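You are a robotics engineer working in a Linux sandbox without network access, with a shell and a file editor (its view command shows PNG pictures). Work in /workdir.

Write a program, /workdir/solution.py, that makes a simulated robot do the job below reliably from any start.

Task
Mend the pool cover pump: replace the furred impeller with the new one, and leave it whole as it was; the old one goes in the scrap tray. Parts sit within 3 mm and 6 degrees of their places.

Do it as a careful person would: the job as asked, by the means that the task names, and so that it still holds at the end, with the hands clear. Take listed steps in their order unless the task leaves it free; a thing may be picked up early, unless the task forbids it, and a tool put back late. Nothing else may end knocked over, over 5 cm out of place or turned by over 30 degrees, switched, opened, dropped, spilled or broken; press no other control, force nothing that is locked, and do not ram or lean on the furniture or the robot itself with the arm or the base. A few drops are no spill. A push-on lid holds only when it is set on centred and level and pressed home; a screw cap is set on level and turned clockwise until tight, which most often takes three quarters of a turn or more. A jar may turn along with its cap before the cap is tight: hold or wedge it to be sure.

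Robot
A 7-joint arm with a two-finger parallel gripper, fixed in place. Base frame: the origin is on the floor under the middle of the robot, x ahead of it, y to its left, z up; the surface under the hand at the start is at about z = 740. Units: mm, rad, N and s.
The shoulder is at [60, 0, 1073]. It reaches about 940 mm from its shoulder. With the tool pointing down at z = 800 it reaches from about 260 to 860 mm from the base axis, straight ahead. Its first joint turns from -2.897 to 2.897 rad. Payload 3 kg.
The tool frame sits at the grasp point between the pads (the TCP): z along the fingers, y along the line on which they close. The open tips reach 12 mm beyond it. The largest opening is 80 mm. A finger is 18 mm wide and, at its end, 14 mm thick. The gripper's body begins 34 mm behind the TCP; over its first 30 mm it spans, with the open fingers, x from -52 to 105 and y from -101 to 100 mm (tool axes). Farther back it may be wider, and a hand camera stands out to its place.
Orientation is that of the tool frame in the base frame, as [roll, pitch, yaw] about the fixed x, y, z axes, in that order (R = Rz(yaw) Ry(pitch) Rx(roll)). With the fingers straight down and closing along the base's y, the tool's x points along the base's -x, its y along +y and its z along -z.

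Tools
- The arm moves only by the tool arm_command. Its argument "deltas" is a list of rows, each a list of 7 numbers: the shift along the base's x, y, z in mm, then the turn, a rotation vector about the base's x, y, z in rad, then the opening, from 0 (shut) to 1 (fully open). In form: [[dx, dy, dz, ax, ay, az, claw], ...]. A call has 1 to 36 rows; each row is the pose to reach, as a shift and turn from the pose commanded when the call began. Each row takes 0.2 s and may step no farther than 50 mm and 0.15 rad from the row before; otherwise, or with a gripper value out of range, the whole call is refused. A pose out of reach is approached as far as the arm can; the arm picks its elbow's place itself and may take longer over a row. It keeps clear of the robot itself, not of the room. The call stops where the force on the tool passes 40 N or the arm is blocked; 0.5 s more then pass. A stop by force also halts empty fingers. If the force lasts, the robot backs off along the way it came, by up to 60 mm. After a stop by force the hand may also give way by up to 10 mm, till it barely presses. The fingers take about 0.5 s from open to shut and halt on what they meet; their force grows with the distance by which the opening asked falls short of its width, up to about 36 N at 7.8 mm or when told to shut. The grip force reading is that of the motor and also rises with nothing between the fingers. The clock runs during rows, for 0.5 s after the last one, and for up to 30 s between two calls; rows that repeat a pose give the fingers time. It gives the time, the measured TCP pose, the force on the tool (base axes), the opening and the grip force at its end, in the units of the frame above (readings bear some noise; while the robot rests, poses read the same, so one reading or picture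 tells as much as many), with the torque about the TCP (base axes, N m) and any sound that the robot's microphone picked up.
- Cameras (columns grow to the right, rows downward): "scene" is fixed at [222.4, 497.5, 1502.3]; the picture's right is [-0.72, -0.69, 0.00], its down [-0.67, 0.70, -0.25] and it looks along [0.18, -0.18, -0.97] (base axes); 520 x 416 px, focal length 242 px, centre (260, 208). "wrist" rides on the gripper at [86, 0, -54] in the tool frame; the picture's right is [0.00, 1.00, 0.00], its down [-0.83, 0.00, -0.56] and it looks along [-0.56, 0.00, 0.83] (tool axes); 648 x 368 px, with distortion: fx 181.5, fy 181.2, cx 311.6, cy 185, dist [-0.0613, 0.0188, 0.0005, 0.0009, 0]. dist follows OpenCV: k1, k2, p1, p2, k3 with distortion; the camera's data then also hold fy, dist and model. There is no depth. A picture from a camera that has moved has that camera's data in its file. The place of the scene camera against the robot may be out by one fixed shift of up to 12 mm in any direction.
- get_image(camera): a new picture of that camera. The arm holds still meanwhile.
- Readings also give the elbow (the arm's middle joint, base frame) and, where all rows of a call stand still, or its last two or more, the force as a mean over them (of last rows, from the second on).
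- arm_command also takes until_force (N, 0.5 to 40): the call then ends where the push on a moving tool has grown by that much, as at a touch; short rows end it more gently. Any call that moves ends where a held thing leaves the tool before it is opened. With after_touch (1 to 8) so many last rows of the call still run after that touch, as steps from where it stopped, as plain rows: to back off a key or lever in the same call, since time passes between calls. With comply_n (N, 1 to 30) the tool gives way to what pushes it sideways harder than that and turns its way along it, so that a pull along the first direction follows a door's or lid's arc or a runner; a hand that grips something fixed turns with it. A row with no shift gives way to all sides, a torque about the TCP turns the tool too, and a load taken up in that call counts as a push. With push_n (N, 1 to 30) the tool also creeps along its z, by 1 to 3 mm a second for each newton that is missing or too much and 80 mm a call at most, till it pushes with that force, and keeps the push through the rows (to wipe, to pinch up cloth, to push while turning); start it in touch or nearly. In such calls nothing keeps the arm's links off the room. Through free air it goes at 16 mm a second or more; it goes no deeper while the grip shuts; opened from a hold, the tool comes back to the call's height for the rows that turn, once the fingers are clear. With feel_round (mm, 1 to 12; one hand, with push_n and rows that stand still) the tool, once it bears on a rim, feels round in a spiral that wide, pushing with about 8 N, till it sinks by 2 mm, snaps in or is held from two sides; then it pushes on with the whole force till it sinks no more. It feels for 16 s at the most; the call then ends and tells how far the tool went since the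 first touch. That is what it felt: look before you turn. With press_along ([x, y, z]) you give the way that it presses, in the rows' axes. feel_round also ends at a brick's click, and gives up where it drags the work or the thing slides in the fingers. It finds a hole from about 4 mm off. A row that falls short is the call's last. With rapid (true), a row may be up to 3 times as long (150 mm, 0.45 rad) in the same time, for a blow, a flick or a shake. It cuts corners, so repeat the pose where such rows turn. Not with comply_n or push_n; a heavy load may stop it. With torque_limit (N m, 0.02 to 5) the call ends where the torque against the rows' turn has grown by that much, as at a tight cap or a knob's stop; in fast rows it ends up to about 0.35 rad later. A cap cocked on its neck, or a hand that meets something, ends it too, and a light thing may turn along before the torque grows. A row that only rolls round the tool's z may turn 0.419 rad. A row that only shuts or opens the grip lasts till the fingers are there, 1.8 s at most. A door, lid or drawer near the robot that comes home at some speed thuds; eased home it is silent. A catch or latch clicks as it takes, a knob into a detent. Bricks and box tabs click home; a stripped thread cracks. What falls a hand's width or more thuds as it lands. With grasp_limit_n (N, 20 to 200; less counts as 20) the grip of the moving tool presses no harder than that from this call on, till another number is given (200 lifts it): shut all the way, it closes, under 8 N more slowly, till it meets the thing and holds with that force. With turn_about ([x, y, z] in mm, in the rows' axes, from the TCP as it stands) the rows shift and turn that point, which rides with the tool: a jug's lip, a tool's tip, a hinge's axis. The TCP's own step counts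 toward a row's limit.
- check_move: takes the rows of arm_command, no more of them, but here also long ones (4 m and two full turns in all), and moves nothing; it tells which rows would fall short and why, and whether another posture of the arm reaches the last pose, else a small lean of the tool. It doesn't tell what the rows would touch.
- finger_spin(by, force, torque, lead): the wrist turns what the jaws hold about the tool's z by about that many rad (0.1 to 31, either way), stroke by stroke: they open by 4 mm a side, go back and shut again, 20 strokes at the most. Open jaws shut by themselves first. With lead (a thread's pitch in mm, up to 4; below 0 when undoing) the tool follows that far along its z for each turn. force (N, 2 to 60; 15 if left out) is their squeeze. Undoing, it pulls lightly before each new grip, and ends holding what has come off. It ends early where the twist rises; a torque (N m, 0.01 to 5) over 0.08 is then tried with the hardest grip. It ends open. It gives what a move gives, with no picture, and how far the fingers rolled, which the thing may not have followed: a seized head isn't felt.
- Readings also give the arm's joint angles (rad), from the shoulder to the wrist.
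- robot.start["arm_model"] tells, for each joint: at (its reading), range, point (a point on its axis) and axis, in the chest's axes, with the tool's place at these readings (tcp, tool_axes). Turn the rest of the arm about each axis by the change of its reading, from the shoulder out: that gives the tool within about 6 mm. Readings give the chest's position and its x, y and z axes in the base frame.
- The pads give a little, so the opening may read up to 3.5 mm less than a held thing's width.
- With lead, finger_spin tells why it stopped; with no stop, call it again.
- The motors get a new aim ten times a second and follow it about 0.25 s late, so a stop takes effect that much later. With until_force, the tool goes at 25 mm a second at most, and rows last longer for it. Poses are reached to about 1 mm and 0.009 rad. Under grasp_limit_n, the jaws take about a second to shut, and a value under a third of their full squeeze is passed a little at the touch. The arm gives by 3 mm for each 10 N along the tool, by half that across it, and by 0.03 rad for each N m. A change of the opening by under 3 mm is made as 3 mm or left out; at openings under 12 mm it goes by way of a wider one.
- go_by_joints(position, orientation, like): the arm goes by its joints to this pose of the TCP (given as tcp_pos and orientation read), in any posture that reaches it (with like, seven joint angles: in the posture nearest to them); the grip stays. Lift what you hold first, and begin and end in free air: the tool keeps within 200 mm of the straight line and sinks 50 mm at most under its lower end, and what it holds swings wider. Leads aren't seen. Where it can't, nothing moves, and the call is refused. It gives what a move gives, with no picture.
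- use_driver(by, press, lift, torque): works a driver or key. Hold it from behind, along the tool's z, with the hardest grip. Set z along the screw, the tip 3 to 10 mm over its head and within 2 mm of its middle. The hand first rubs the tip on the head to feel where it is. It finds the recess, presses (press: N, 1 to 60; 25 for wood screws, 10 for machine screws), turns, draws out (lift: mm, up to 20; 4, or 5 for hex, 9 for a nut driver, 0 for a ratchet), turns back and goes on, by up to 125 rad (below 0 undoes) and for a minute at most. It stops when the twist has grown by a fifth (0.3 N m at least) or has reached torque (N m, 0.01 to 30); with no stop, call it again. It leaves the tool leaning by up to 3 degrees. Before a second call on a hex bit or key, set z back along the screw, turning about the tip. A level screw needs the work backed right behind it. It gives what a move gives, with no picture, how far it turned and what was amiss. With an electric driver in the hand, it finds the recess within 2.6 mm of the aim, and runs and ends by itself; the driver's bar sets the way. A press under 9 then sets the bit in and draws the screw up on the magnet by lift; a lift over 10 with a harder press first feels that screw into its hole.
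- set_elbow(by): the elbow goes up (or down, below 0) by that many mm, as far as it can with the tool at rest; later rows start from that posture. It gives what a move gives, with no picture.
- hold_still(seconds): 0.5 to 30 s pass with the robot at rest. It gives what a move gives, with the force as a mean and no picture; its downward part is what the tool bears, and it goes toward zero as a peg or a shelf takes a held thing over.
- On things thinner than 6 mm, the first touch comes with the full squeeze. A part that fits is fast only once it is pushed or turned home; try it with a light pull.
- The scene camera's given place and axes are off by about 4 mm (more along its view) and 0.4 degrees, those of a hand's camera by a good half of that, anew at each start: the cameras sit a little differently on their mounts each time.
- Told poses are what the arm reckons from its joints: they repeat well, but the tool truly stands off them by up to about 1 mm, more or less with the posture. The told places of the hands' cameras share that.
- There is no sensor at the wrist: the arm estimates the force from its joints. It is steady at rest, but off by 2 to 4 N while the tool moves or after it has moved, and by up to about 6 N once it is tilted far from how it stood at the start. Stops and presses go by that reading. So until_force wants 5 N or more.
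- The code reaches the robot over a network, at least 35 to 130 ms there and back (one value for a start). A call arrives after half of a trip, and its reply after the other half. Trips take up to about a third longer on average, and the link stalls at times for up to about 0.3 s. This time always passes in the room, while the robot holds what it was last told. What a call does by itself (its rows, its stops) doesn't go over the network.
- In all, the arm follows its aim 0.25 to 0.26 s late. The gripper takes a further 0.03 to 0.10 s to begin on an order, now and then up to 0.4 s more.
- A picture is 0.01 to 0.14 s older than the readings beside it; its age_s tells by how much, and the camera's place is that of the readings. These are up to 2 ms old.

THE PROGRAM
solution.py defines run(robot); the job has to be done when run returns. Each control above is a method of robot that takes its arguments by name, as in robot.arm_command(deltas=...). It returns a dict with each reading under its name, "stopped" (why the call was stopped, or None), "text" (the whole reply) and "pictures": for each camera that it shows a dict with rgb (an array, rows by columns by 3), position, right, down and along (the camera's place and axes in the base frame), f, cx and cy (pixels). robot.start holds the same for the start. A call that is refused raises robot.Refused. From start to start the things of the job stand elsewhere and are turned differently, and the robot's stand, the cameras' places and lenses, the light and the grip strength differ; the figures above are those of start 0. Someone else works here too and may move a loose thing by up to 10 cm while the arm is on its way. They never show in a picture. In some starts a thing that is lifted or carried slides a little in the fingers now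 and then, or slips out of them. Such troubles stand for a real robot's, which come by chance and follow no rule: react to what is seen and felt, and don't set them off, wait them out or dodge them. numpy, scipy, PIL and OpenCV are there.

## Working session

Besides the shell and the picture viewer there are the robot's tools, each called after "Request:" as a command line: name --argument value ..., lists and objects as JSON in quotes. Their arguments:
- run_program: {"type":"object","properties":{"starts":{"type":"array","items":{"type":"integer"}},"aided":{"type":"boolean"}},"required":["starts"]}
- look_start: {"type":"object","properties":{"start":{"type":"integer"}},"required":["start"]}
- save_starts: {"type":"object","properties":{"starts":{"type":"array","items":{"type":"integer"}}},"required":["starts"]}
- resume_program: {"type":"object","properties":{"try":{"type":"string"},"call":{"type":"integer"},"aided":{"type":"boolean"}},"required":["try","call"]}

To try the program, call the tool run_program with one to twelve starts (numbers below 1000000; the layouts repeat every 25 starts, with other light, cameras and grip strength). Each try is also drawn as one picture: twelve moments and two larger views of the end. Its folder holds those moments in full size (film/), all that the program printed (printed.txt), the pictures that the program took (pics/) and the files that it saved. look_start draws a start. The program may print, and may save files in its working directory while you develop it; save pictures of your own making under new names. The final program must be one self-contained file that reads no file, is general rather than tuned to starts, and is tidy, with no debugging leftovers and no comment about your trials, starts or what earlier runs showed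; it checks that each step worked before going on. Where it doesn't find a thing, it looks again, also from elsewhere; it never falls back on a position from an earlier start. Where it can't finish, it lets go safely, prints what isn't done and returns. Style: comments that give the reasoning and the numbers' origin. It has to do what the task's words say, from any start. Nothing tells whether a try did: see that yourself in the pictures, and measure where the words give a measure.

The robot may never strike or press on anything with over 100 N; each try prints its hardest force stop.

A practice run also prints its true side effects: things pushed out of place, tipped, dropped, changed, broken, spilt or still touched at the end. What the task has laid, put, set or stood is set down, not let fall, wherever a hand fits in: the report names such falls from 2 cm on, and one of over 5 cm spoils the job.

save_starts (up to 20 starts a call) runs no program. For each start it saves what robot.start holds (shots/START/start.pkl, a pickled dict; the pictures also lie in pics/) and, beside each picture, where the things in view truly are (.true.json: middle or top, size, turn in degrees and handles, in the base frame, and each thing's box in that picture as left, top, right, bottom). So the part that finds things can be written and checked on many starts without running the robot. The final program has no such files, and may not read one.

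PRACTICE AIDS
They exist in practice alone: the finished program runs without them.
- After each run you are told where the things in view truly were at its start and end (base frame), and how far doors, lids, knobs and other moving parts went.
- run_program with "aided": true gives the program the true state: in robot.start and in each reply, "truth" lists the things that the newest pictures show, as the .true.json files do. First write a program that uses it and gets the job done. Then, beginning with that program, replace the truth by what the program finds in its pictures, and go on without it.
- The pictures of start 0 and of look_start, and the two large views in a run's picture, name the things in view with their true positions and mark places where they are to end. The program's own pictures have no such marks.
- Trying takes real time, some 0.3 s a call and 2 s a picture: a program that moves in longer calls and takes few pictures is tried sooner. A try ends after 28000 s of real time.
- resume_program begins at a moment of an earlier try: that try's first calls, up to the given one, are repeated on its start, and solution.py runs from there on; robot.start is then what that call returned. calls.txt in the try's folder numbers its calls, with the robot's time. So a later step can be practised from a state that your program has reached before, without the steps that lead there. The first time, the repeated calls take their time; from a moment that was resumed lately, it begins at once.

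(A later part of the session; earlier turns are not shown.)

View /workdir/runs/042_start2018/film.png

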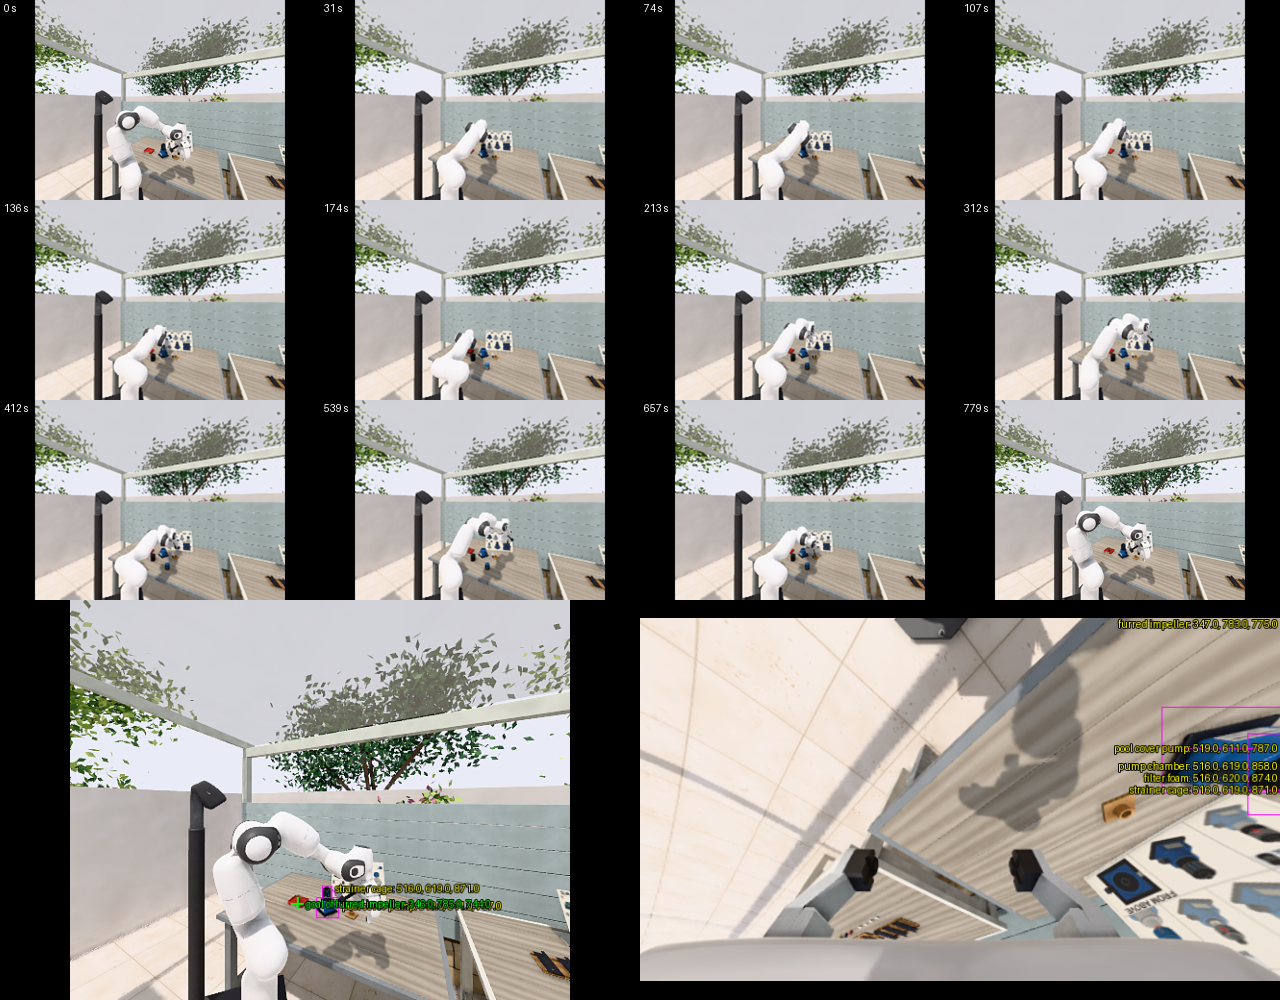

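```bash
cd /workdir; awk '{t=$2+0; if (t-p>9) print $0, "gap", t-p; p=t}' runs/042_start2018/calls.txt | head -30; ls runs/042_start2018/pics | grep png | wc -l; ls runs/042_start2018/pics | head -4
```

```text
16 66.1 s get_image gap 30.1
24 100.3 s check_move gap 14.3
92 228.3 s check_move gap 14.6
98 253.7 s arm_command gap 18.4
105 282.3 s check_move gap 19.6
112 312.2 s arm_command gap 17.8
121 354.6 s arm_command gap 24.4
128 386.3 s check_move gap 19.7
135 412.2 s check_move gap 13
146 449.0 s check_move gap 14.8
152 475.8 s arm_command gap 19.9
159 506.4 s check_move gap 21.4
166 538.6 s arm_command gap 20.1
175 584.3 s arm_command gap 27.5
182 618.6 s check_move gap 22.3
189 645.5 s check_move gap 14
78
000_scene.json
000_scene.png
000_wrist.json
000_wrist.png
```

```bash
cd /workdir && md5sum solution.py && wc -l solution.py && cat runs/042_start2018/printed.txt | head -20; cat runs/042_start2018/calls.txt | cut -c1-150 | sed -n 70,200p
```

```text
024a53070f879a882a2f26108b54a780  solution.py
1617 solution.py
The pump is mended.
70 169.6 s arm_command
71 174.4 s arm_command
72 174.4 s get_image
73 176.3 s arm_command
74 177.4 s arm_command
75 179.9 s arm_command
76 181.3 s arm_command
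77 182.6 s arm_command
78 182.7 s get_image
79 183.2 s check_move
80 188.6 s arm_command
81 191.2 s arm_command
82 191.3 s get_image
83 194.4 s get_image
84 201.3 s check_move
85 201.3 s check_move
86 206.7 s arm_command
87 207.5 s arm_command
88 207.6 s get_image
89 212.9 s arm_command
90 213.7 s arm_command
91 213.7 s get_image
92 228.3 s check_move
93 228.4 s check_move
94 230.0 s arm_command
95 230.0 s get_image
96 235.2 s arm_command
97 235.3 s get_image
98 253.7 s arm_command
99 255.4 s arm_command
100 255.4 s get_image
101 259.0 s arm_command
102 259.1 s get_image
103 262.7 s arm_command
104 262.7 s get_image
105 282.3 s check_move
106 282.4 s check_move
107 287.8 s arm_command
108 289.1 s arm_command
109 289.2 s get_image
110 294.4 s arm_command
111 294.4 s get_image
112 312.2 s arm_command
113 313.4 s arm_command
114 313.4 s get_image
115 318.8 s arm_command
116 320.3 s arm_command
117 320.4 s get_image
118 325.8 s arm_command
119 330.1 s arm_command
120 330.2 s get_image
121 354.6 s arm_command
122 356.5 s arm_command
123 356.6 s get_image
124 361.5 s arm_command
125 361.6 s get_image
126 366.6 s arm_command
127 366.6 s get_image
128 386.3 s check_move
129 386.3 s check_move
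130 391.7 s arm_command
131 393.9 s arm_command
132 393.9 s get_image
133 399.1 s arm_command
134 399.2 s get_image
135 412.2 s check_move
136 413.6 s arm_command
137 413.6 s get_image
138 417.3 s get_image
139 425.7 s check_move
140 425.8 s check_move
141 427.9 s arm_command
142 428.0 s get_image
143 433.4 s arm_command
144 434.1 s arm_command
145 434.2 s get_image
146 449.0 s check_move
147 449.1 s check_move
148 450.6 s arm_command
149 450.7 s get_image
150 455.8 s arm_command
151 455.9 s get_image
152 475.8 s arm_command
153 477.5 s arm_command
154 477.6 s get_image
155 481.3 s arm_command
156 481.3 s get_image
157 484.9 s arm_command
158 485.0 s get_image
159 506.4 s check_move
160 506.4 s check_move
161 511.8 s arm_command
162 513.2 s arm_command
163 513.2 s get_image
164 518.4 s arm_command
165 518.5 s get_image
166 538.6 s arm_command
167 539.7 s arm_command
168 539.8 s get_image
169 545.1 s arm_command
170 546.9 s arm_command
171 547.0 s get_image
172 552.3 s arm_command
173 556.7 s arm_command
174 556.8 s get_image
175 584.3 s arm_command
176 586.2 s arm_command
177 586.3 s get_image
178 591.2 s arm_command
179 591.3 s get_image
180 596.3 s arm_command
181 596.3 s get_image
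182 618.6 s check_move
183 618.7 s check_move
184 624.0 s arm_command
185 626.2 s arm_command
186 626.3 s get_image
187 631.5 s arm_command
188 631.5 s get_image
189 645.5 s check_move
190 646.9 s arm_command
191 649.3 s arm_command
192 650.9 s arm_command
193 650.9 s get_image
194 656.6 s arm_command
195 658.6 s arm_command
196 661.9 s arm_command
197 661.9 s get_image
198 663.5 s arm_command
199 663.5 s get_image
200 665.4 s arm_command
```

```bash
cd /workdir && cat src/g_job.py
```

```text
# ------------------------------------------------------------------ planning
# Where on its axis each part may be taken (height of the TCP over its foot, width there), best first.
# The cage goes by its knob, since a pad can catch in its slots; the chamber by its wall, since the foam is loose.
# An impeller goes by its wheel: deep where there is room, by the vanes alone in the well, or by its magnet.
WHEEL = ((45, 41), (50, 41), (55.5, 41), (57.5, 41), (20, 19))
WALL = tuple((height, 57) for height in (28, 30, 33, 36, 20, 12))
GRIPS = {'cage': ((82.5, 21), (85, 21), (15, 65)), 'chamber': WALL, 'bare chamber': (*WALL, (50, 24)),
         'foam': ((17, 49), (20, 49), (13, 49)), 'old impeller': WHEEL, 'new impeller': WHEEL}
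PUSH_FITS = ('cage', 'chamber', 'bare chamber')  # the others just drop into place
# The fingers shut all the way but for these two. On the chamber they stop just wide of its foam, which they would
# strip off if it slipped. The foam alone is only nipped, so that it stays round and still goes over the spout.
SQUEEZE = {'chamber': 51.5, 'foam': 46.5}
KIND = {name: name.split()[-1] for name in GRIPS}
NIP = 3  # the opening for a shove
HOVER = 48  # from this far over a grasp the camera sees the whole part beyond the fingers

# A place for a part: its cost in planning, where, the point under the part's middle, and its tilt (None: as it is).
Target = namedtuple('Target', 'cost where spot tilt')
Plan = namedtuple('Plan', 'grasp width opening release target')


def strain(az, lean, p):
    """The hand works best looking outward and leaning a little that way."""
    return ((lean - rad(10)) / rad(20)) ** 2 + ((az - outward(p)) / rad(60)) ** 2


def lean_for(tilt, part, tool):
    """The lean at which a tool that holds the part as it does now gives it that tilt."""
    tipped = math.atan2(part.R[:, 2] @ heading(tool.az), part.R[2, 2])
    return tool.lean + (0 if tilt is None else tipped - math.copysign(tilt, tipped))


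class Planner(Scene):
    """Chooses grasps and places. Costs only rank the choices; one unit is worth about 100 mm of carrying."""

    def __init__(self, robot):
        super().__init__(robot)
        self.home_yaw = {}  # how each kind of part was turned on the pump
        self.unlucky = []  # the tool's poses at which something went wrong

    def crowding(self, name, spots, away_from=None):
        """What each of these spots on the table costs as a place for the part."""
        # Away from the bench's edge is better, since a part that tips over rolls. Far out, the hand can't lean.
        cost = np.maximum((BENCH - spots) @ ACROSS - 80, 0) / 50
        cost += (np.maximum(norm((spots - SHOULDER)[:, :2], axis=1) - 700, 0) / 16) ** 2
        for thing in self.others(name):
            room = np.min([thing.distance(spots + up * Z) for up in (5, 30, 60)], axis=0)
            # The hand's body reaches 100 mm to each side, its open fingers 65; the body passes over low things.
            cost += np.maximum((75 if thing.name in ('tray', 'holder') else 110) - room, 0) / 10
            cost += np.clip(60 - room, 0, 30)
            # The new impeller tips over easily, and standing it up again takes more room.
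            cost += np.maximum(200 - room, 0) / {'new impeller': 70, away_from: 5}.get(thing.name, np.inf)
        for pose in self.unlucky:
            cost += 8 * (norm((spots - pose.p)[:, :2], axis=1) < 60)
        ring = spots + np.array([r * heading(rad(a)) for r in (25, 70) for a in range(0, 360, 45)])[:, None]
        bare = np.max([view.rather(TABLE, GREY, view.project(ring)) * view.inside(view.project(ring))
                       for view in self.overview], axis=0).mean(axis=0)
        return cost + 10 * np.maximum(0.7 - bare, 0)

    def parking_spots(self, name, near, away_from=None):
        """Bare table close to near and well clear of everything else; the best few, with their costs."""
        along = np.cross(Z, ACROSS)
        spots = np.array([BENCH + a * ACROSS + b * along for a in range(-180, 61, 15) for b in range(-450, 451, 15)])
        # A part that slips just over bare table stays upright, but one that falls on something tumbles and rolls.
        ways = spots + (flat(near) + TABLE_Z * Z - spots) * np.linspace(0, 1, 12)[:, None, None]
        room = np.min([thing.distance(ways.reshape(-1, 3) + up * Z)
                       for thing in self.others(name) for up in (5, 68)], axis=0)  # the pump's outlet is 68 mm up
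        rough = (room.reshape(len(ways), -1) < 50).mean(axis=0)
        cost = self.crowding(name, spots, away_from) + (1 + 3 * rough) * norm(spots - near, axis=1) / 100
        found = []
        while len(found) < 4:
            found.append((cost.min(), spots[np.argmin(cost)]))
            cost[norm(spots - found[-1][1], axis=1) < 90] = np.inf
        return found

    def targets(self, part, where, away_from):
        """Where the part may go now. What can't get there in one go is set on the table first, more upright."""
        spots = self.parking_spots(part.name, part.middle, away_from)
        found = []
        for rank, rest in enumerate(tilt for tilt in RESTS[part.name] if tilt == 0 or rad(tilt + 25) < part.tilt):
            # Let go 15 degrees short, a part settles by itself; not so an impeller on its narrow foot.
            for short in (0, 15) if part.tilt > rad(30) and (rest or 'impeller' not in part.name) else (0,):
                found += [Target(30 + 40 * rank + short + cost, 'table', spot, rad(rest + short))
                          for cost, spot in spots]
        # The last resort is to move it as it lies, to where there is more room.
        found += [Target(150 + cost, 'table', spot, None)
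                  for cost, spot in spots if norm(flat(spot - part.middle)) > 50]
        if where == 'pump' and part.tilt < rad(30):
            found.append(Target(0, where, self.seated(part.name).p, 0))
        if where == 'tray':
            tray, tilt = self.things['tray'], 0 if part.tilt < rad(30) else None
            found += [Target((abs(a) + abs(b)) / 40, where, tray.p + tray.R @ (a, b, 4), tilt)
                      for a in (-24, 0, 24) for b in (-16, 0, 16)]
        return found

    def grasps(self, part):
        """Each way to take the part, whatever is in the way: (cost, pose, width, whether it can be tipped so)."""
        if rad(9) < part.tilt < rad(171):
            ways = bearing(part.R[:, 2]) + np.radians((0, 180))
        elif 'impeller' in part.name:  # the pads close on two opposite vanes
            ways = part.yaw + np.radians(range(90, 450, 60))
        else:
            ways = outward(part.p) + np.radians(range(0, 360, 20))
        upright = [(lean, 0) for lean in range(-65, 61, 5)]
        lying = abs(part.tilt - rad(90)) < rad(25)
        slants = upright + [(0, roll) for roll in (-24, -12, 12, 24) if lying]  # a roll about its axis reaches farther
        holds = [(3 * rank, part.at(height), width, ways, slants, True)
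                 for rank, (height, width) in enumerate(GRIPS[part.name])]
        if lying:
            # A short part can also be taken end to end. Any is safer a little way up between the pads,
            # but taken by the fingertips it leaves the hand's body more room.
            if part.name not in ('cage', 'foam'):
                holds.append((15, part.middle, 62, ways + rad(90), upright, False))
            holds += [(cost + extra, p + up * Z, *rest)
                      for cost, p, *rest in holds for extra, up in ((-2, -5), (25, 5))]
        for cost, p, width, ways, slants, tips in holds:
            for way, (lean, roll) in itertools.product(ways, np.radians(slants)):
                pose = Pose(p, unwound(way, p), lean, roll)
                if pose.in_reach() and pose.shifted(70 * Z).in_reach():
                    extra = strain(pose.az, lean, p) + abs(roll) / rad(1) + 20 * sum(map(pose.is_like, self.unlucky))
                    yield cost + extra, pose, width, tips and not roll

    def turns(self, part, grasp, target):
        """The hand's headings and lean that give the part the target's tilt, and on the pump its old turn."""
        lean, ways = lean_for(target.tilt, part, grasp), outward(target.spot) + np.radians((0, -45, 45, -90, 90, 180))
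        if target.where == 'pump':
            ways = grasp.az + self.things['pump'].yaw + self.home_yaw.get(KIND[part.name], 0) - part.yaw
            ways += np.radians(range(0, 360, 60) if 'impeller' in part.name else (0,))
        # A part that is left lying is easiest to stand up with its axis across the arm.
        ahead = (target.tilt != 0 and target.where == 'table') * (part.R[:, 2] @ heading(grasp.az))
        for az in (unwound(way, target.spot) for way in ways) if abs(lean) < rad(76) else ():
            yield strain(az, lean, target.spot) + 8 * abs(ahead * math.cos(az - outward(target.spot))), az, lean

    def landing(self, target, az, lean):
        """The tool pose in which the held part rests on the target."""
        pose = Pose(np.zeros(3), az, lean)
        part = self.carried(pose)
        pose = pose.shifted(target.spot - flat(part.middle) - (part.p[2] if part.tilt < rad(3) else part.lowest) * Z)
        if target.where == 'pump' and 'impeller' in part.name:
            # The fingertips can't follow into the collar. The last few mm the impeller slides down its well alone.
            tips = 12 * math.cos(lean) + 9 * abs(math.sin(lean))
            pose = pose.at_height(max(pose.p[2], TABLE_Z + ENTRY[part.name] + 2 + tips))
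        return pose

    def room_to_open(self, pose, part, width):
        """An opening with which the hand can go straight down to pose, round the part, and up again; or None."""
        things = [part, *(thing for thing in self.things.values() if thing.name != part.name)]

        def fits(gap, ups):  # with 2 mm to spare: poses are reached to about 1 mm, and told to about 1 mm
            return all(hand.lowest > TABLE_Z + 2 and all(hand.clears(thing, 2) for thing in things)
                       for hand in (pose.shifted(up * Z).hand(gap) for up in ups))

        if pose.in_reach() and fits(width + 6, (0,)):
            gaps = (min(gap, FULL_OPENING) for gap in (width + 22, width + 12, 70) if gap > width)
            return next((gap for gap in gaps if fits(gap, (0, 7, 16, 28, 45, 70))), None)
        return None

    def plan(self, part, where, away_from=None):
        """The cheapest pair of grasp and release that is clear of everything and that the arm can do; or None."""
        targets, grasps = self.targets(part, where, away_from), list(self.grasps(part))
        options = sorted((cost + target.cost + extra, k, n, az, lean)
                         for k, (cost, grasp, _, tips) in enumerate(grasps)
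                         for n, target in enumerate(targets) if tips or target.tilt is None
                         for extra, az, lean in self.turns(part, grasp, target))
        openings, refusals = {}, 0
        for _, k, n, az, lean in options:
            _, grasp, width, _ = grasps[k]
            if k not in openings:
                openings[k] = self.room_to_open(grasp, part, width)
            if not openings[k]:
                continue
            self.hold(part, grasp)
            release = self.landing(targets[n], az, lean)
            result, self.held = self.carried(release), None
            if not (release.shifted(70 * Z).in_reach() and self.room_to_open(release, result, width)):
                continue
            if self.arm.can_pass([pose.shifted(up * Z) for pose in (grasp, release) for up in (70, 0, 70)]):
                return Plan(grasp, width, openings[k], release, targets[n])
            refusals += 1
            if refusals % 3 == 0:  # most likely it is the grasp that is at fault
                openings[k] = None
            if refusals > 40:
                break
        return None

    def lanes(self, part):
        """Shifts along the table that take the part past everything, those to the least crowded spots first."""
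        shifts = np.array([length * heading(rad(a)) for length in (40, 80, 120) for a in range(0, 360, 15)])
        paths = part.middle + shifts[:, None] * np.linspace(0, 1, 13)[:, None]
        room = np.min([thing.distance(paths.reshape(-1, 3)) for thing in self.others(part.name)], axis=0)
        # It may brush what it lies against: it then rolls along that.
        girth = max(solid.half[1] for solid in part.shape.solids)
        passes = room.reshape(len(shifts), -1).min(axis=1) > min(room[0] - 4, girth + 4)
        cost = self.crowding(part.name, flat(part.middle) + TABLE_Z * Z + shifts) + norm(shifts, axis=1) / 60
        return [shifts[k] for k in np.argsort(cost) if passes[k]]

    def plan_shove(self, part):
        """The first and last pose of a push with the shut fingers that brings the part into the open; or None."""
        others, edges = self.others(part.name), part.edges - flat(part.middle)

        def fits(poses, things):
            hands = (pose.hand(NIP) for pose in poses)
            return all(hand.lowest > TABLE_Z + 2 and all(hand.clears(thing, 2) for thing in things) for hand in hands)

        # Low and upright is best. Higher up the hand's body passes over more, and aslant it reaches farther.
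        slants = np.radians(sorted(itertools.product(range(-36, 37, 12), range(-24, 25, 12)), key=norm))
        for shift, z in itertools.product(self.lanes(part), np.arange(TABLE_Z + 18, edges[:, 2].max() + 2, 8)):
            way = unit(shift)
            back = -(edges[edges[:, 2] > z - 16] @ way).min()  # of what the fingertips reach down to
            p = flat(part.middle - (back + 22) * way) + z * Z
            for (lean, roll), spin in itertools.product(slants, range(0, 360, 30)):
                start = Pose(p, unwound(bearing(way) + rad(spin), p), lean, roll)
                end = start.shifted(shift + 10 * way)
                path = [start.shifted(70 * Z), start, end, end.shifted(70 * Z)]
                if (all(pose.in_reach() for pose in path) and not any(map(start.is_like, self.unlucky))
                        and fits((start.shifted(up * Z) for up in (0, 16, 40, 70)), [*others, part])
                        and fits((start.towards(end, share) for share in (1, 0.8, 0.6, 0.4, 0.2)), others)
                        and fits((end.shifted(up * Z) for up in (16, 40, 70)), others) and self.arm.can_pass(path)):
                    return start, end
        return None


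# ------------------------------------------------------------------ handling the parts
PRESS = 35  # push fits take up to about 25 N, the force reading may be 6 N off, and a move stops at 40 N


class Hands(Planner):
    """Carries out the plans, with a look or a touch to check each move."""

    def __init__(self, robot):
        super().__init__(robot)
        self.placed = None  # the part that the hand has just put where it belongs
        self.home = self.arm.pose

    def refresh(self, name):
        """Look at a part from where the hand is; False if it is not about where it was thought to be."""
        before, view = self.things[name].copy(), self.look()
        if self.on_pump(before):
            pump = self.things['pump'].copy()
            self.update('pump', view)
            moved = self.things['pump'].R @ pump.R.T
            self.things[name] = Thing(name, self.things['pump'].p + moved @ (before.p - pump.p), moved @ before.R)
        self.update(name, view)
        now = self.things[name]
        return norm(now.middle - before.middle) < 7 and now.R[:, 2] @ before.R[:, 2] > math.cos(rad(12))

    def approach(self, name, where, away_from=None):
        """Go over the part, till two looks agree on where it is. Gives the plan, or None if there is none."""
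        settled = False
        for _ in range(6):
            plan = self.plan(self.things[name], where, away_from)
            if plan:
                self.arm.opening = plan.opening
                self.travel(plan.grasp.shifted(HOVER * Z))
            if settled or not plan:
                return plan
            settled = self.refresh(name)
        raise Mishap(f"the {name} keeps moving")

    def grasp(self, name, plan):
        part = self.things[name]
        self.arm.lower(plan.grasp.p[2], force=8)
        if self.arm.p[2] > plan.grasp.p[2] + 4:
            raise Mishap(f"the fingers met something over the {name}")

        # A last look with the part between the open fingers; from this close it is good to a fraction of a mm.
        self.confirm(name, [self.look()])
        shift = flat(self.things[name].middle - part.middle + plan.grasp.p - self.arm.p)
        if norm(shift) > 6 or self.things[name].R[:, 2] @ part.R[:, 2] < math.cos(rad(15)):
            raise Mishap(f"the {name} isn't between the fingers")
        if norm(shift) > 0.8:
            self.arm.follow([self.arm.pose.shifted(shift)], 2, until_force=8)
        self.arm.open_to(SQUEEZE.get(name, 0))
        if self.arm.empty and name != 'foam' or not 0.6 * plan.width < self.arm.gap < plan.width + 6:
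            self.arm.open_to(plan.opening)
            raise Mishap(f"the fingers didn't close on the {name} as they should")
        self.hold(self.things.pop(name), self.arm)
        self.home_yaw.setdefault(KIND[name], self.carried(self.arm).yaw - self.things['pump'].yaw)

    def lift(self):
        """The first 14 mm slowly: a push fit lets go within them, and the load must then be the part's alone."""
        start = self.arm.pose
        if not self.arm.follow([start.shifted(14 * Z)], 2) or self.arm.push < -12:
            self.arm.lower(start.p[2])
            self.release(self.arm.gap + 20)
            raise Mishap("the part didn't come free")

    def release(self, opening):
        """Open, and rise to where the part can be seen."""
        self.things[self.held.name], self.held = self.carried(self.arm), None
        self.arm.open_to(opening)
        self.arm.move(self.arm.pose.shifted(HOVER * Z), step=12)

    def aim(self, target):
        """The landing pose for the part as it now sits in the hand."""
        pose = self.arm.pose
        landing = self.landing(target, pose.az, lean_for(target.tilt, self.carried(self.arm), pose))
        if abs(landing.lean - pose.lean) < rad(3) or landing.in_reach() and self.is_free(landing.hand(self.arm.gap), 1):
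            return landing
        return self.landing(target, pose.az, pose.lean)

    def set_down(self, target, pose, width, leeway=15):
        """Carry the part to its place on the table or in the tray, and let go once it touches.

        It may touch early by leeway: as much as a slide in the fingers would explain.
        """
        name, above = self.held.name, (self.slack(pose) + 4) * Z
        self.travel(pose.shifted(above))
        view = self.look()
        self.check_hold(view)
        if target.where == 'tray':
            inside = (target.spot - self.things['tray'].p) @ self.things['tray'].R
            self.update('tray', view)
            target = target._replace(spot=self.things['tray'].p + self.things['tray'].R @ inside)
        landing = self.aim(target)
        self.travel(landing.shifted(above))
        if self.arm.lower(landing.p[2], beyond=25):
            raise Mishap(f"the {name} touched nothing")
        if self.arm.p[2] > landing.p[2] + leeway:
            self.check_hold(self.look())
            if self.carried(self.arm).lowest > target.spot[2] + 8:
                raise Mishap(f"something is in the {name}'s way")
        self.release(self.room_to_open(self.arm.pose.shifted(2 * Z), self.carried(self.arm), width) or width + 12)
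        self.update(name, self.look())

    def insert(self, target, pose):
        """Lower the held part onto its seat. Where it catches on a rim, try again a little to each side."""
        name = self.held.name

        def over_entry(tool, by):
            return tool.shifted((TABLE_Z + ENTRY[name] + by - self.carried(tool).p[2]) * Z)

        self.travel(over_entry(pose, self.slack(pose) + 4))
        self.check_hold(self.look())
        pose = self.aim(target)
        # The fits leave about 2 mm of play, and the pictures are least sure along the camera's heading.
        for ahead, left in ((0, 0), (0, 0), (1.6, 0), (-1.6, 0), (0, 1.6), (0, -1.6), (3, 0), (-3, 0)):
            self.travel(over_entry(pose, 18))
            view = self.look()
            self.check_hold(view)
            self.update('pump', view)
            target = target._replace(spot=self.seated(name).p + turn(Z, pose.az) @ (ahead, left, 0))
            pose = self.aim(target)
            self.travel(over_entry(pose, 18))
            self.arm.move(self.arm.pose.shifted(flat(target.spot - self.carried(self.arm).p)), step=2)
            self.arm.lower(pose.p[2], beyond=4 if name in PUSH_FITS else 0)
            if self.is_in(name):
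                return
        raise Mishap(f"the {name} won't go onto its seat")

    def is_in(self, name):
        """After lowering: is the held part on its seat, and if it is a push fit, has it snapped home?"""
        # A chamber that has caught stands 4 mm high. The magnet in its well and the foam on its spout are
        # guided for 28 mm or more, so they are safe well before they are down.
        seat = self.seated(name).p[2]
        limit = seat + (3 if name in PUSH_FITS else 18)
        if self.carried(self.arm).p[2] > limit:
            self.check_hold(self.look())  # an early touch may only mean that it has slid down in the fingers
            if self.carried(self.arm).p[2] > limit + 2:
                return False
        if name in PUSH_FITS:
            if self.arm.p[2] - seat > GRIPS[name][0][0] + 9:
                return True  # too little of it is left between the pads to press by; it is taken anew
            if not self.arm.press(PRESS):
                return False
        self.placed = name
        return True

    def handle(self, name, where, away_from=None):
        """One move of the part toward where it is wanted; False if I see no way to take it."""
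        plan = self.approach(name, where, away_from)
        if not plan:
            return False
        self.grasp(name, plan)
        self.placed = None
        self.lift()
        if plan.target.where == 'pump':
            self.insert(plan.target, plan.release)
            self.release(min(plan.width + 20, FULL_OPENING))
            self.refresh(name)
        else:
            self.set_down(plan.target, plan.release, plan.width)
            self.placed = name if plan.target.where == 'tray' else None
        return True

    def shove(self, name):
        """Push a part that can't be taken where it is into the open, slowly; False if I see no way to."""
        stroke = self.things[name].lowest < TABLE_Z + 20 and self.plan_shove(self.things[name])
        if not stroke:
            return False
        start, end = stroke
        self.arm.opening = NIP
        self.travel(start.shifted(70 * Z))
        self.lost.append(self.things[name])
        self.unlucky.append(start)  # if the part is still there afterwards, try another way
        if not self.arm.lower(start.p[2]):
            raise Mishap(f"the hand met something beside the {name}")
        self.arm.follow([end], 3, until_force=7)
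        self.things[name].p += self.arm.p - start.p
        self.arm.follow([self.arm.pose.towards(start, 0.1)], 3)
        self.withdraw()
        return True

    def make_room(self, name):
        """Set the nearest loose neighbour of this part farther off; False if there is none that I can move."""
        part = self.things[name]
        near = [other for other in self.others(name) if other.name in GRIPS and other.lowest < TABLE_Z + 20
                and not self.in_tray(other) and not other.clears(part, 150)]
        near.sort(key=lambda other: norm(other.middle - part.middle))
        return any(self.handle(other.name, 'table', away_from=name) for other in near)

    def bring(self, name, where):
        """Move the part toward where it is wanted, or else make that possible."""
        if name != 'foam' and 'foam' in self.things and self.things['foam'].lowest > TABLE_Z + 20:
            name, where = 'foam', 'table'  # it has landed on something, where it would be in the way
        if not (self.handle(name, where) or self.make_room(name) or self.shove(name)):
            self.lost.append(self.things[name])
            raise Mishap(f"I see no way to take the {name}")

    def in_tray(self, part):
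        tray = self.things['tray']
        inside = (part.middle - tray.p) @ tray.R
        return abs(inside[0]) < 56 and abs(inside[1]) < 46 and part.lowest < TABLE_Z + 10

    def recover(self):
        """After a mishap: note what has fallen and rise clear, or put down what is still held."""
        self.arm.wait(3)  # what fell may still be rolling
        if self.held and self.arm.empty and self.held.name != 'foam':  # the fingers can't feel the foam
            self.lost.append(self.carried(self.arm))
            self.held = None
            self.arm.open_to(self.arm.opening + 8)
        if not self.held:
            return self.withdraw()
        self.arm.follow([self.arm.pose.shifted(20 * Z)], 4)
        self.arm.unflip()
        self.check_hold(self.look())
        spot = self.parking_spots(self.held.name, self.arm.p)[0][1]
        target = Target(0, 'table', spot, 0 if self.carried(self.arm).tilt < rad(30) else None)
        # If it touches early here too, it hangs lower than I can see.
        return self.set_down(target, self.landing(target, outward(spot), 0.0), self.arm.gap, leeway=np.inf)

    def withdraw(self):
        self.arm.follow([within_reach(self.arm.pose.at_height(min(self.arm.p[2] + 70, 1045)))], 12)
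        self.arm.open_to(FULL_OPENING)
        self.arm.unflip()

    def let_go(self):
        """Whatever state things are in: leave nothing in the hand, and take it back to where it began."""
        with contextlib.suppress(Mishap, Stuck, self.robot.Refused):
            if self.held:
                self.recover()
        with contextlib.suppress(Mishap, self.robot.Refused):
            if self.held:
                self.arm.lower(TABLE_Z + 12)
                self.release(min(self.arm.gap + 20, FULL_OPENING))
        with contextlib.suppress(Mishap, self.robot.Refused):
            self.withdraw()
            self.travel(self.home)


# ------------------------------------------------------------------ the job
class Job(Hands):
    """Each step does one move at most and gives True once a look has shown that it is done."""

    def known_as(self, name):
        return 'bare chamber' if name == 'chamber' and 'bare chamber' in self.things else name

    def loosen(self, name):
        """From now on this part is a thing of its own."""
        if self.fast and self.fast[-1].name == name:
            self.fast.pop()
            self.things[name] = self.seated(name)
            self.reshape_pump()

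    def take_off(self, name):
        name = self.known_as(name)
        self.loosen(name)
        if self.things[name].lowest < TABLE_Z + 20:
            return True
        self.bring(name, 'table')
        return False

    def scrap(self, name):
        self.loosen(name)
        if self.in_tray(self.things[name]):  # if it fell in, it is set down properly where the fingers can get at it
            return self.placed == name or not self.handle(name, 'tray')
        self.bring(name, 'tray')
        return False

    def put_on(self, name):
        name = self.known_as(name)
        part, pump = self.things[name], self.things['pump']
        if self.placed == name and norm(part.p - self.seated(name).p) < 3 and part.tilt < rad(6):
            self.fast.append(Thing(name, SEAT[name] * Z, pump.R.T @ self.things.pop(name).R))
            self.reshape_pump()
            return True
        self.bring(name, 'pump')
        return False

    def put_foam_back(self):
        return 'foam' not in self.things or self.put_on('foam')

    def still_scrapped(self, name):
        views = self.close_views(self.things['tray'].middle, 280)
        self.update('tray', *views)
        self.update(name, *views)
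        if self.in_tray(self.things[name]):
            return True
        self.bring(name, 'tray')
        return False

    def attempt(self, step):
        """Repeat a step till it is done. Righting a part that has fallen badly takes five moves or so."""
        mishaps, failed = 0, False
        for _ in range(25):
            try:
                if failed:
                    self.recover()
                failed = False
                self.seek_lost()
                if step():
                    return
            except (Mishap, self.robot.Refused) as mishap:
                mishaps, failed = mishaps + 1, True
                self.unlucky.append(self.arm.pose)
                if mishaps > 10:
                    raise Stuck(mishap) from mishap
                print(f"{mishap}; trying again")
        raise Stuck("I am getting nowhere")


def run(robot):
    job = Job(robot)
    todo = {"find the things": job.take_stock,
            "take off the cage": partial(job.take_off, 'cage'),
            "take off the chamber": partial(job.take_off, 'chamber'),
            "put the old impeller in the tray": partial(job.scrap, 'old impeller'),
            "fit the new impeller": partial(job.put_on, 'new impeller'),
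            "refit the chamber": partial(job.put_on, 'chamber'),
            "refit its foam if that came off": job.put_foam_back,
            "refit the cage": partial(job.put_on, 'cage'),
            "see that the old impeller is still in the tray": partial(job.still_scrapped, 'old impeller')}
    try:
        for task in list(todo):
            job.attempt(todo[task])
            del todo[task]
        print("The pump is mended.")
    except Stuck as reason:
        print(f"Stopped: {reason}. Not done: {'; '.join(todo)}.")
    finally:
        job.let_go()
```

```bash
cd /workdir && ls src; wc -l src/*; cat src/f_*.py; cat mk.sh; ls runs/042_start2018/pics | head -200 | tr '\n' ' '
```

```text
a_model.py
b_view.py
c_fit.py
d_search.py
e_arm.py
f_world.py
g_job.py
  243 src/a_model.py
   95 src/b_view.py
   96 src/c_fit.py
  149 src/d_search.py
  217 src/e_arm.py
  264 src/f_world.py
  553 src/g_job.py
 1617 total


# ------------------------------------------------------------------ knowing where things are
# Heights over the pump's foot: where each part's foot belongs, and the top of what it has to pass on its way there.
SEAT = {'old impeller': 54.5, 'new impeller': 54.5, 'chamber': 88, 'bare chamber': 88, 'foam': 120, 'cage': 88}
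ENTRY = {'old impeller': 95, 'new impeller': 95, 'chamber': 116, 'bare chamber': 116, 'foam': 148, 'cage': 148}
ACROSS = heading(rad(45))  # the bench stands ahead and to the left; its near edge is 330 to 400 mm away
BENCH = 680 * ACROSS + TABLE_Z * Z
CARRY = (21, 21, 42)  # mm a row with a part in the hand: 0.1 m/s over the bench, so one that slips isn't flung
RESTING = (8, 8, 0.05, 0.01, 0.01, 5)  # the spread for a part whose height and tilt are known
# Stations for wide pictures: (heading in degrees, distance, camera's turn from outward in degrees). The first round
# takes in the whole bench; the next two see behind things, from the far side and from the flanks.
SURVEYS = (((25, 420, 0), (50, 400, 0), (75, 420, 0)),
           ((25, 680, 90), (50, 700, 170), (75, 680, -90)),
           ((0, 400, 20), (50, 330, 0), (100, 400, -20)))


class Scene:
    """What is known of the things on the bench, and the moves that keep that up to date."""

    def __init__(self, robot):
        self.robot, self.arm = robot, Arm(robot)
        self.things = {}
        self.held = None  # the part in the hand, in the tool frame
        self.fast = []  # the parts that are part of the pump, from the inside out, in the pump's frame
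        self.lost = []  # the things that have fallen or gone, as they were last known
        self.mount = np.zeros(6)
        self.overview = []

    def others(self, name=None):
        """All known things but this one, the held part among them."""
        held = [self.carried(self.arm)] if self.held else []
        return [thing for thing in [*self.things.values(), *held] if thing.name != name]

    def carried(self, tool):
        return Thing(self.held.name, tool.p + tool.R @ self.held.p, tool.R @ self.held.R)

    def hold(self, part, tool):
        self.held = Thing(part.name, (part.p - tool.p) @ tool.R, tool.R.T @ part.R)

    def slack(self, tool):
        """How far the held part could slide down and still hang between the fingertips, 12 mm beyond the TCP."""
        edges = self.carried(tool).edges - tool.p
        wide = np.abs(edges @ tool.R[:, 1]) > self.arm.opening / 2 + 1
        return min(edges[wide, 2].max(initial=0) + 12, 44)

    def seated(self, name, yaw=0.0):
        pump = self.things['pump']
        return Thing(name, pump.at(SEAT[name]), pump.R @ turn(Z, yaw))

    def on_pump(self, part):
        return norm(flat(part.p - self.things['pump'].p)) < 22 and part.p[2] > TABLE_Z + 45 and part.tilt < rad(30)

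    def reshape_pump(self):
        """The pump is seen, and moves, as one with its parts; the outer two hide the rest."""
        cover = [solid._replace(centre=centre, axes=axes)
                 for part in self.fast[-2:] for solid, centre, axes in part.solids()]
        self.things['pump'].shape = Shape(*SHAPES['pump'].solids, *cover)

    def look(self):
        picture = self.robot.get_image(camera='wrist')['pictures']['wrist']
        return View(picture, Thing('hand', self.arm.p, self.arm.R, hand_in_sight(round(self.arm.gap))), self.mount)

    # -------------------------------------------------------------- getting about
    def is_free(self, body, margin, above=TABLE_Z):
        return body.lowest >= above + margin and all(body.clears(thing, margin) for thing in self.things.values())

    def safe_height(self, pose, floor, slide):
        """The least height, from the pose's own up, that is clear, even if a held part slides down by that much."""
        def is_clear():
            if self.held and not (self.is_free(self.carried(pose), 16)
                                  and self.is_free(self.carried(pose.shifted(-slide * Z)), 4, above=0)):
                return False
            return self.is_free(pose.hand(self.arm.gap), 9, floor)

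        while not is_clear():
            pose = pose.shifted(5 * Z)
        return pose.p[2]

    def travel(self, goal):
        """Up, over and down to goal. A part is carried low and gently, so that it comes to no harm if it slips."""
        start = self.arm.pose
        # The empty hand passes over the height of any loose part (85 mm): one may stand where I haven't seen it.
        floor = TABLE_Z + (80 if extent(start, goal) > 60 and not self.held else 0)
        slide = self.slack(start) if self.held and extent(start, goal) > 20 else 0
        way = [start]
        for a, b in legs(start, goal):
            way += [a.towards(b, share) for share in np.linspace(0, 1, 1 + math.ceil(extent(a, b) / 20))[1:]]
        way = [pose.at_height(min(start.p[2], goal.p[2])) for pose in way]
        heights = np.array([self.safe_height(pose, floor, slide) for pose in way])
        # Be up one step before an obstacle, stay up till one step after it, and don't dip between two.
        heights = np.max([heights, np.r_[heights[1:], goal.p[2]], np.r_[start.p[2], heights[:-1]]], axis=0)
        heights = np.minimum(np.maximum.accumulate(heights), np.maximum.accumulate(heights[::-1])[::-1])
        if not self.held:
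            heights = np.maximum(heights, np.linspace(start.p[2], goal.p[2], len(way)))
        self.arm.move(*(pose.at_height(z) for pose, z in zip(way, heights)), goal, step=CARRY if self.held else 40)

    def survey(self, stations):
        """Pictures from 300 mm over the table, beginning at the nearer end of the row of stations."""
        poses = [Pose(flat(SHOULDER) + far * heading(rad(way)) + 1045 * Z, rad(way + spin))
                 for way, far, spin in stations]
        if norm(poses[-1].p - self.arm.p) < norm(poses[0].p - self.arm.p):
            poses.reverse()
        views = []
        for pose in poses:
            self.travel(pose)
            views.append(self.look())
        return views

    def close_views(self, place, distance):
        """Two pictures of a place from different sides, with nothing in the way if that can be had."""
        options = []
        for spin, lean, far in itertools.product(range(-100, 200, 20), (0, 15, 30), (0, 40, 80, 140)):
            pose = Pose(place, outward(place) + rad(spin), rad(lean))
            # Aim a little under the camera's axis: the fingers fill the picture's other half.
            eye = place - (distance + far) * pose.R @ unit(np.array([-0.42, 0, 0.91]))
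            pose = pose._replace(p=eye - pose.R @ CAMERA)
            if pose.p[2] > TABLE_Z + 100 and pose.in_reach():
                hidden = cast(self.others(), eye, unit(place - eye)[None])[0][0] < distance + far - 35
                options.append((400 * hidden + far + lean + abs(abs(spin) - 40) / 2, pose))
        poses = []
        for _, pose in sorted(options, key=lambda option: option[0]):
            if (len(poses) < 2 and all(abs(pose.az - other.az) > rad(55) for other in poses)
                    and self.is_free(pose.hand(FULL_OPENING), 15, TABLE_Z + 70) and self.arm.can_pass([pose])):
                poses.append(pose)
        views = []
        for pose in sorted(poses, key=lambda pose: abs(pose.az - self.arm.pose.az)):
            self.travel(pose)
            views.append(self.look())
        return views or [self.look()]

    # -------------------------------------------------------------- seeing
    def keep(self, thing, views):
        """Note a thing's pose. A part that nearly rests in a known way is taken to: that fixes its distance better."""
        if thing.name == 'foam' and thing.tilt > rad(115):  # it is the same either way up
            thing = Thing('foam', 2 * thing.middle - thing.p, thing.R @ turn(X, math.pi))
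        if thing.name in RESTS:
            scene = self.others(thing.name)
            rest = min(np.radians(RESTS[thing.name]), key=lambda tilt: abs(tilt - thing.tilt))
            R = turn(unit(np.cross(Z, thing.R[:, 2])), rest - thing.tilt) @ thing.R
            resting = Thing(thing.name, thing.middle - R @ thing.shape.centre, R)
            level = self.seated(thing.name).p[2] if self.on_pump(thing) else ground(scene, resting.middle[None])[0]
            drop = (resting.lowest if rest else resting.p[2]) - level
            if abs(rest - thing.tilt) < rad(8) and abs(drop) < 4:
                resting.p -= drop * Z
                if fit(resting, scene, views, RESTING, (3, 2)) > 0.45:
                    thing = resting
        self.things[thing.name] = thing

    def confirm(self, name, views):
        """Fit the thing where it should be, or else seek it within the 10 cm by which someone may have moved it."""
        known, scene = self.things[name], self.others(name)
        backdrops = [Backdrop(view, scene) for view in views]
        thing = (best_fit([known.copy()], backdrops, scene, spread_of(known), expected=True)
                 or search(known, views, scene, known.middle, 125, self.hints(name)))
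        if thing:
            self.keep(thing, views)
        return bool(thing)

    def hints(self, name):
        """A part that fell over the pump may be on it again, at any depth."""
        if name not in SEAT:
            return []
        seat = self.seated(name)
        return [Thing(name, seat.p + up * Z, seat.R) for up in np.arange(0, ENTRY[name] - SEAT[name] + 8, 8)]

    def find(self, like):
        """Look for a lost thing: from here, then near where it was, then from ever more sides; False if in vain."""
        name, place = like.name, flat(like.middle) + (TABLE_Z + 30) * Z
        self.things.pop(name, None)
        for take in (lambda: [self.look()], partial(self.close_views, place, 270),
                     *(partial(self.survey, stations) for stations in SURVEYS)):
            thing = search(like, take(), self.others(), BENCH, 480, self.hints(name), leaning=True)
            if thing:
                close = self.close_views(thing.middle, 2 * like.shape.radius + 100)
                thing = search(like, close, self.others(), thing.middle, 50, [thing, *self.hints(name)], leaning=True)
                if thing:
                    self.keep(thing, close)
                    return True
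        return False

    def seek_lost(self):
        while self.lost:
            like = self.lost[0]
            if self.find(like):
                del self.lost[0]
            elif like.name == 'chamber':  # it may have lost its foam
                self.lost[:1] = [Thing(piece, like.p) for piece in ('bare chamber', 'foam')]
            else:
                raise Stuck(f"I can't find the {like.name}")

    def update(self, name, *views):
        """Bring a thing's pose up to date from these views, or else go and look for it."""
        if self.confirm(name, views):
            return
        if not self.held:
            self.lost.insert(0, self.things[name])
            self.seek_lost()
            if name not in self.things:
                raise Mishap(f"the {name} has come apart")
        elif not self.confirm(name, self.close_views(self.things[name].middle, 330)):
            raise Mishap(f"I can't see the {name}")

    def check_hold(self, view):
        """Measure how the held part sits now: it may have slid down in the fingers, or swung between them."""
        believed, scene, tcp = self.carried(view.hand), self.others(self.held.name), view.hand.p
        backdrops = [Backdrop(view, scene)]
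        slides = np.arange(0, max(self.slack(view.hand), 20) + 1, 4)
        for swings in ((0,), range(-90, 91, 12)):
            trials = [Thing(believed.name, tcp + R @ (believed.p - tcp) - slide * Z, R @ believed.R)
                      for R in (turn(view.hand.R[:, 1], rad(swing)) for swing in swings) for slide in slides]
            part = best_fit(trials, backdrops, scene, (5, 5, 5, 4, 4, 4), expected=True)
            if part:
                break
        else:
            return  # the fingers' gap says that it is there, so touch has to tell the rest
        if part.R[:, 2] @ believed.R[:, 2] > math.cos(rad(5)):  # one picture tells a tilt to a few degrees only
            part = Thing(part.name, believed.p + part.middle - believed.middle, believed.R)
            fit(part, scene, [view], (4, 4, 4, 0.01, 0.01, 0.01), (3, 2, 2))
        self.hold(part, view.hand)

    def take_stock(self):
        """Find everything, and the camera's true place on the hand."""
        self.fast = [Thing(name, SEAT[name] * Z) for name in ('old impeller', 'chamber', 'cage')]
        self.things['pump'] = Thing('pump', BENCH)
        self.reshape_pump()
        like = self.things.pop('pump')
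        for stations in SURVEYS:
            self.overview = self.survey(stations)
            pump = search(like, self.overview, [], BENCH, 430)
            if pump:
                break
        else:
            raise Stuck("I can't find the pump")
        self.things['pump'] = pump

        # With only the last joint turning, an error of the mount makes the pump seem to circle; that tells it.
        over = flat(SHOULDER) + min(norm(flat(pump.p - SHOULDER)), 740) * heading(outward(pump.p)) + 965 * Z
        views = []
        for spin in (-85, 0, 90, 180):
            self.travel(Pose(over, outward(over) + rad(spin)))
            views.append(self.look())
        fits = []
        for quarter in range(4):  # from afar the outlet hardly shows, and without it the pump is square
            trial, self.mount[:] = Thing('pump', pump.p, pump.R @ turn(Z, rad(90 * quarter)), pump.shape), 0
            support = fit(trial, [], views, (8, 8, 0.7, 0.05, 0.05, 5), (8, 6, 4, 3, 2, 2), calibrate=True)
            fits.append((support, trial, self.mount.copy()))
        support, self.things['pump'], self.mount[:] = max(fits, key=lambda result: result[0])
        if support < 0.68:
            self.mount[:] = 0
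            raise Mishap("the pump wasn't where I saw it")

        self.overview += views
        mark = search(Thing('print', BENCH), self.overview, self.others(), BENCH + 250 * heading(outward(BENCH)), 400)
        if mark:
            self.things['leaflet'] = Thing('leaflet', mark.p, mark.R)
        for name in ('tray', 'holder', 'new impeller'):
            thing = search(Thing(name, BENCH), self.overview, self.others(), BENCH, 430)
            if thing:
                self.keep(thing, self.overview)
            elif name != 'holder':  # the holder is only an obstacle
                self.lost.append(Thing(name, BENCH))
        self.seek_lost()
        return True
#!/bin/bash
# mk.sh dev: with logging; mk.sh: the plain program
cd /workdir; cat src/*.py > solution.py; [ "$1" = dev ] && cat tail.py $2 >> solution.py; python -c "import ast;ast.parse(open('solution.py').read())"
000_scene.json 000_scene.png 000_wrist.json 000_wrist.png 002_wrist.json 002_wrist.png 005_wrist.json 005_wrist.png 007_wrist.json 007_wrist.png 011_wrist.json 011_wrist.png 014_wrist.json 014_wrist.png 017_wrist.json 017_wrist.png 020_wrist.json 020_wrist.png 021_wrist.json 021_wrist.png 028_wrist.json 028_wrist.png 032_wrist.json 032_wrist.png 036_wrist.json 036_wrist.png 042_wrist.json 042_wrist.png 048_wrist.json 048_wrist.png 055_wrist.json 055_wrist.png 059_wrist.json 059_wrist.png 065_wrist.json 065_wrist.png 070_wrist.json 070_wrist.png 076_wrist.json 076_wrist.png 080_wrist.json 080_wrist.png 086_wrist.json 086_wrist.png 091_wrist.json 091_wrist.png 097_wrist.json 097_wrist.png 102_wrist.json 102_wrist.png 103_wrist.json 103_wrist.png 109_wrist.json 109_wrist.png 113_wrist.json 113_wrist.png 118_wrist.json 118_wrist.png 120_wrist.json 120_wrist.png 124_wrist.json 124_wrist.png 126_wrist.json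 126_wrist.png 128_wrist.json 128_wrist.png 134_wrist.json 134_wrist.png 136_wrist.json 136_wrist.png 140_wrist.json 140_wrist.png 143_wrist.json 143_wrist.png 147_wrist.json 147_wrist.png 151_wrist.json 151_wrist.png 153_wrist.json 153_wrist.png 155_wrist.json 155_wrist.png 161_wrist.json 161_wrist.png 163_wrist.json 163_wrist.png 167_wrist.json 167_wrist.png 168_wrist.json 168_wrist.png 172_wrist.json 172_wrist.png 176_wrist.json 176_wrist.png 180_wrist.json 180_wrist.png 182_wrist.json 182_wrist.png 186_wrist.json 186_wrist.png 188_wrist.json 188_wrist.png 190_wrist.json 190_wrist.png 196_wrist.json 196_wrist.png 198_wrist.json 198_wrist.png 202_wrist.json 202_wrist.png 205_wrist.json 205_wrist.png 208_wrist.json 208_wrist.png 212_wrist.json 212_wrist.png 214_wrist.json 214_wrist.png 216_wrist.json 216_wrist.png 222_wrist.json 222_wrist.png 224_wrist.json 224_wrist.png 229_wrist.json 229_wrist.png 234_wrist.json 234_wrist.png 236_wrist.json 236_wrist.png 243_wrist.json 243_wrist.png 246_wrist.json 246_wrist.png 251_wrist.json 251_wrist.png 257_wrist.json 257_wrist.png 259_wrist.json 259_wrist.png 272_wrist.json 272_wrist.png 275_wrist.json 275_wrist.png 280_wrist.json 280_wrist.png 285_wrist.json 285_wrist.png 287_wrist.json 287_wrist.png 300_wrist.json 300_wrist.png 304_wrist.json 304_wrist.png 306_wrist.json 306_wrist.png 
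```

```bash
cd /workdir && cat > /tmp/sheet.py <<'EOF'
import sys,glob,cv2,numpy as np,os
d=sys.argv[1]; lo,hi=int(sys.argv[2]),int(sys.argv[3]); cols=int(sys.argv[4]); out=sys.argv[5]
fs=[f for f in sorted(glob.glob(d+'/pics/*_wrist.png')) if lo<=int(os.path.basename(f)[:3])<=hi]
ims=[]
for f in fs:
    im=cv2.resize(cv2.imread(f),(432,245)); cv2.putText(im,os.path.basename(f)[:3],(4,18),0,0.6,(0,0,255),2); ims.append(im)
while len(ims)%cols: ims.append(np.zeros_like(ims[0]))
cv2.imwrite(out,np.vstack([np.hstack(ims[i:i+cols]) for i in range(0,len(ims),cols)]))
EOF
python /tmp/sheet.py runs/042_start2018 86 168 4 /tmp/s1.png
```

```text
(no output)
```

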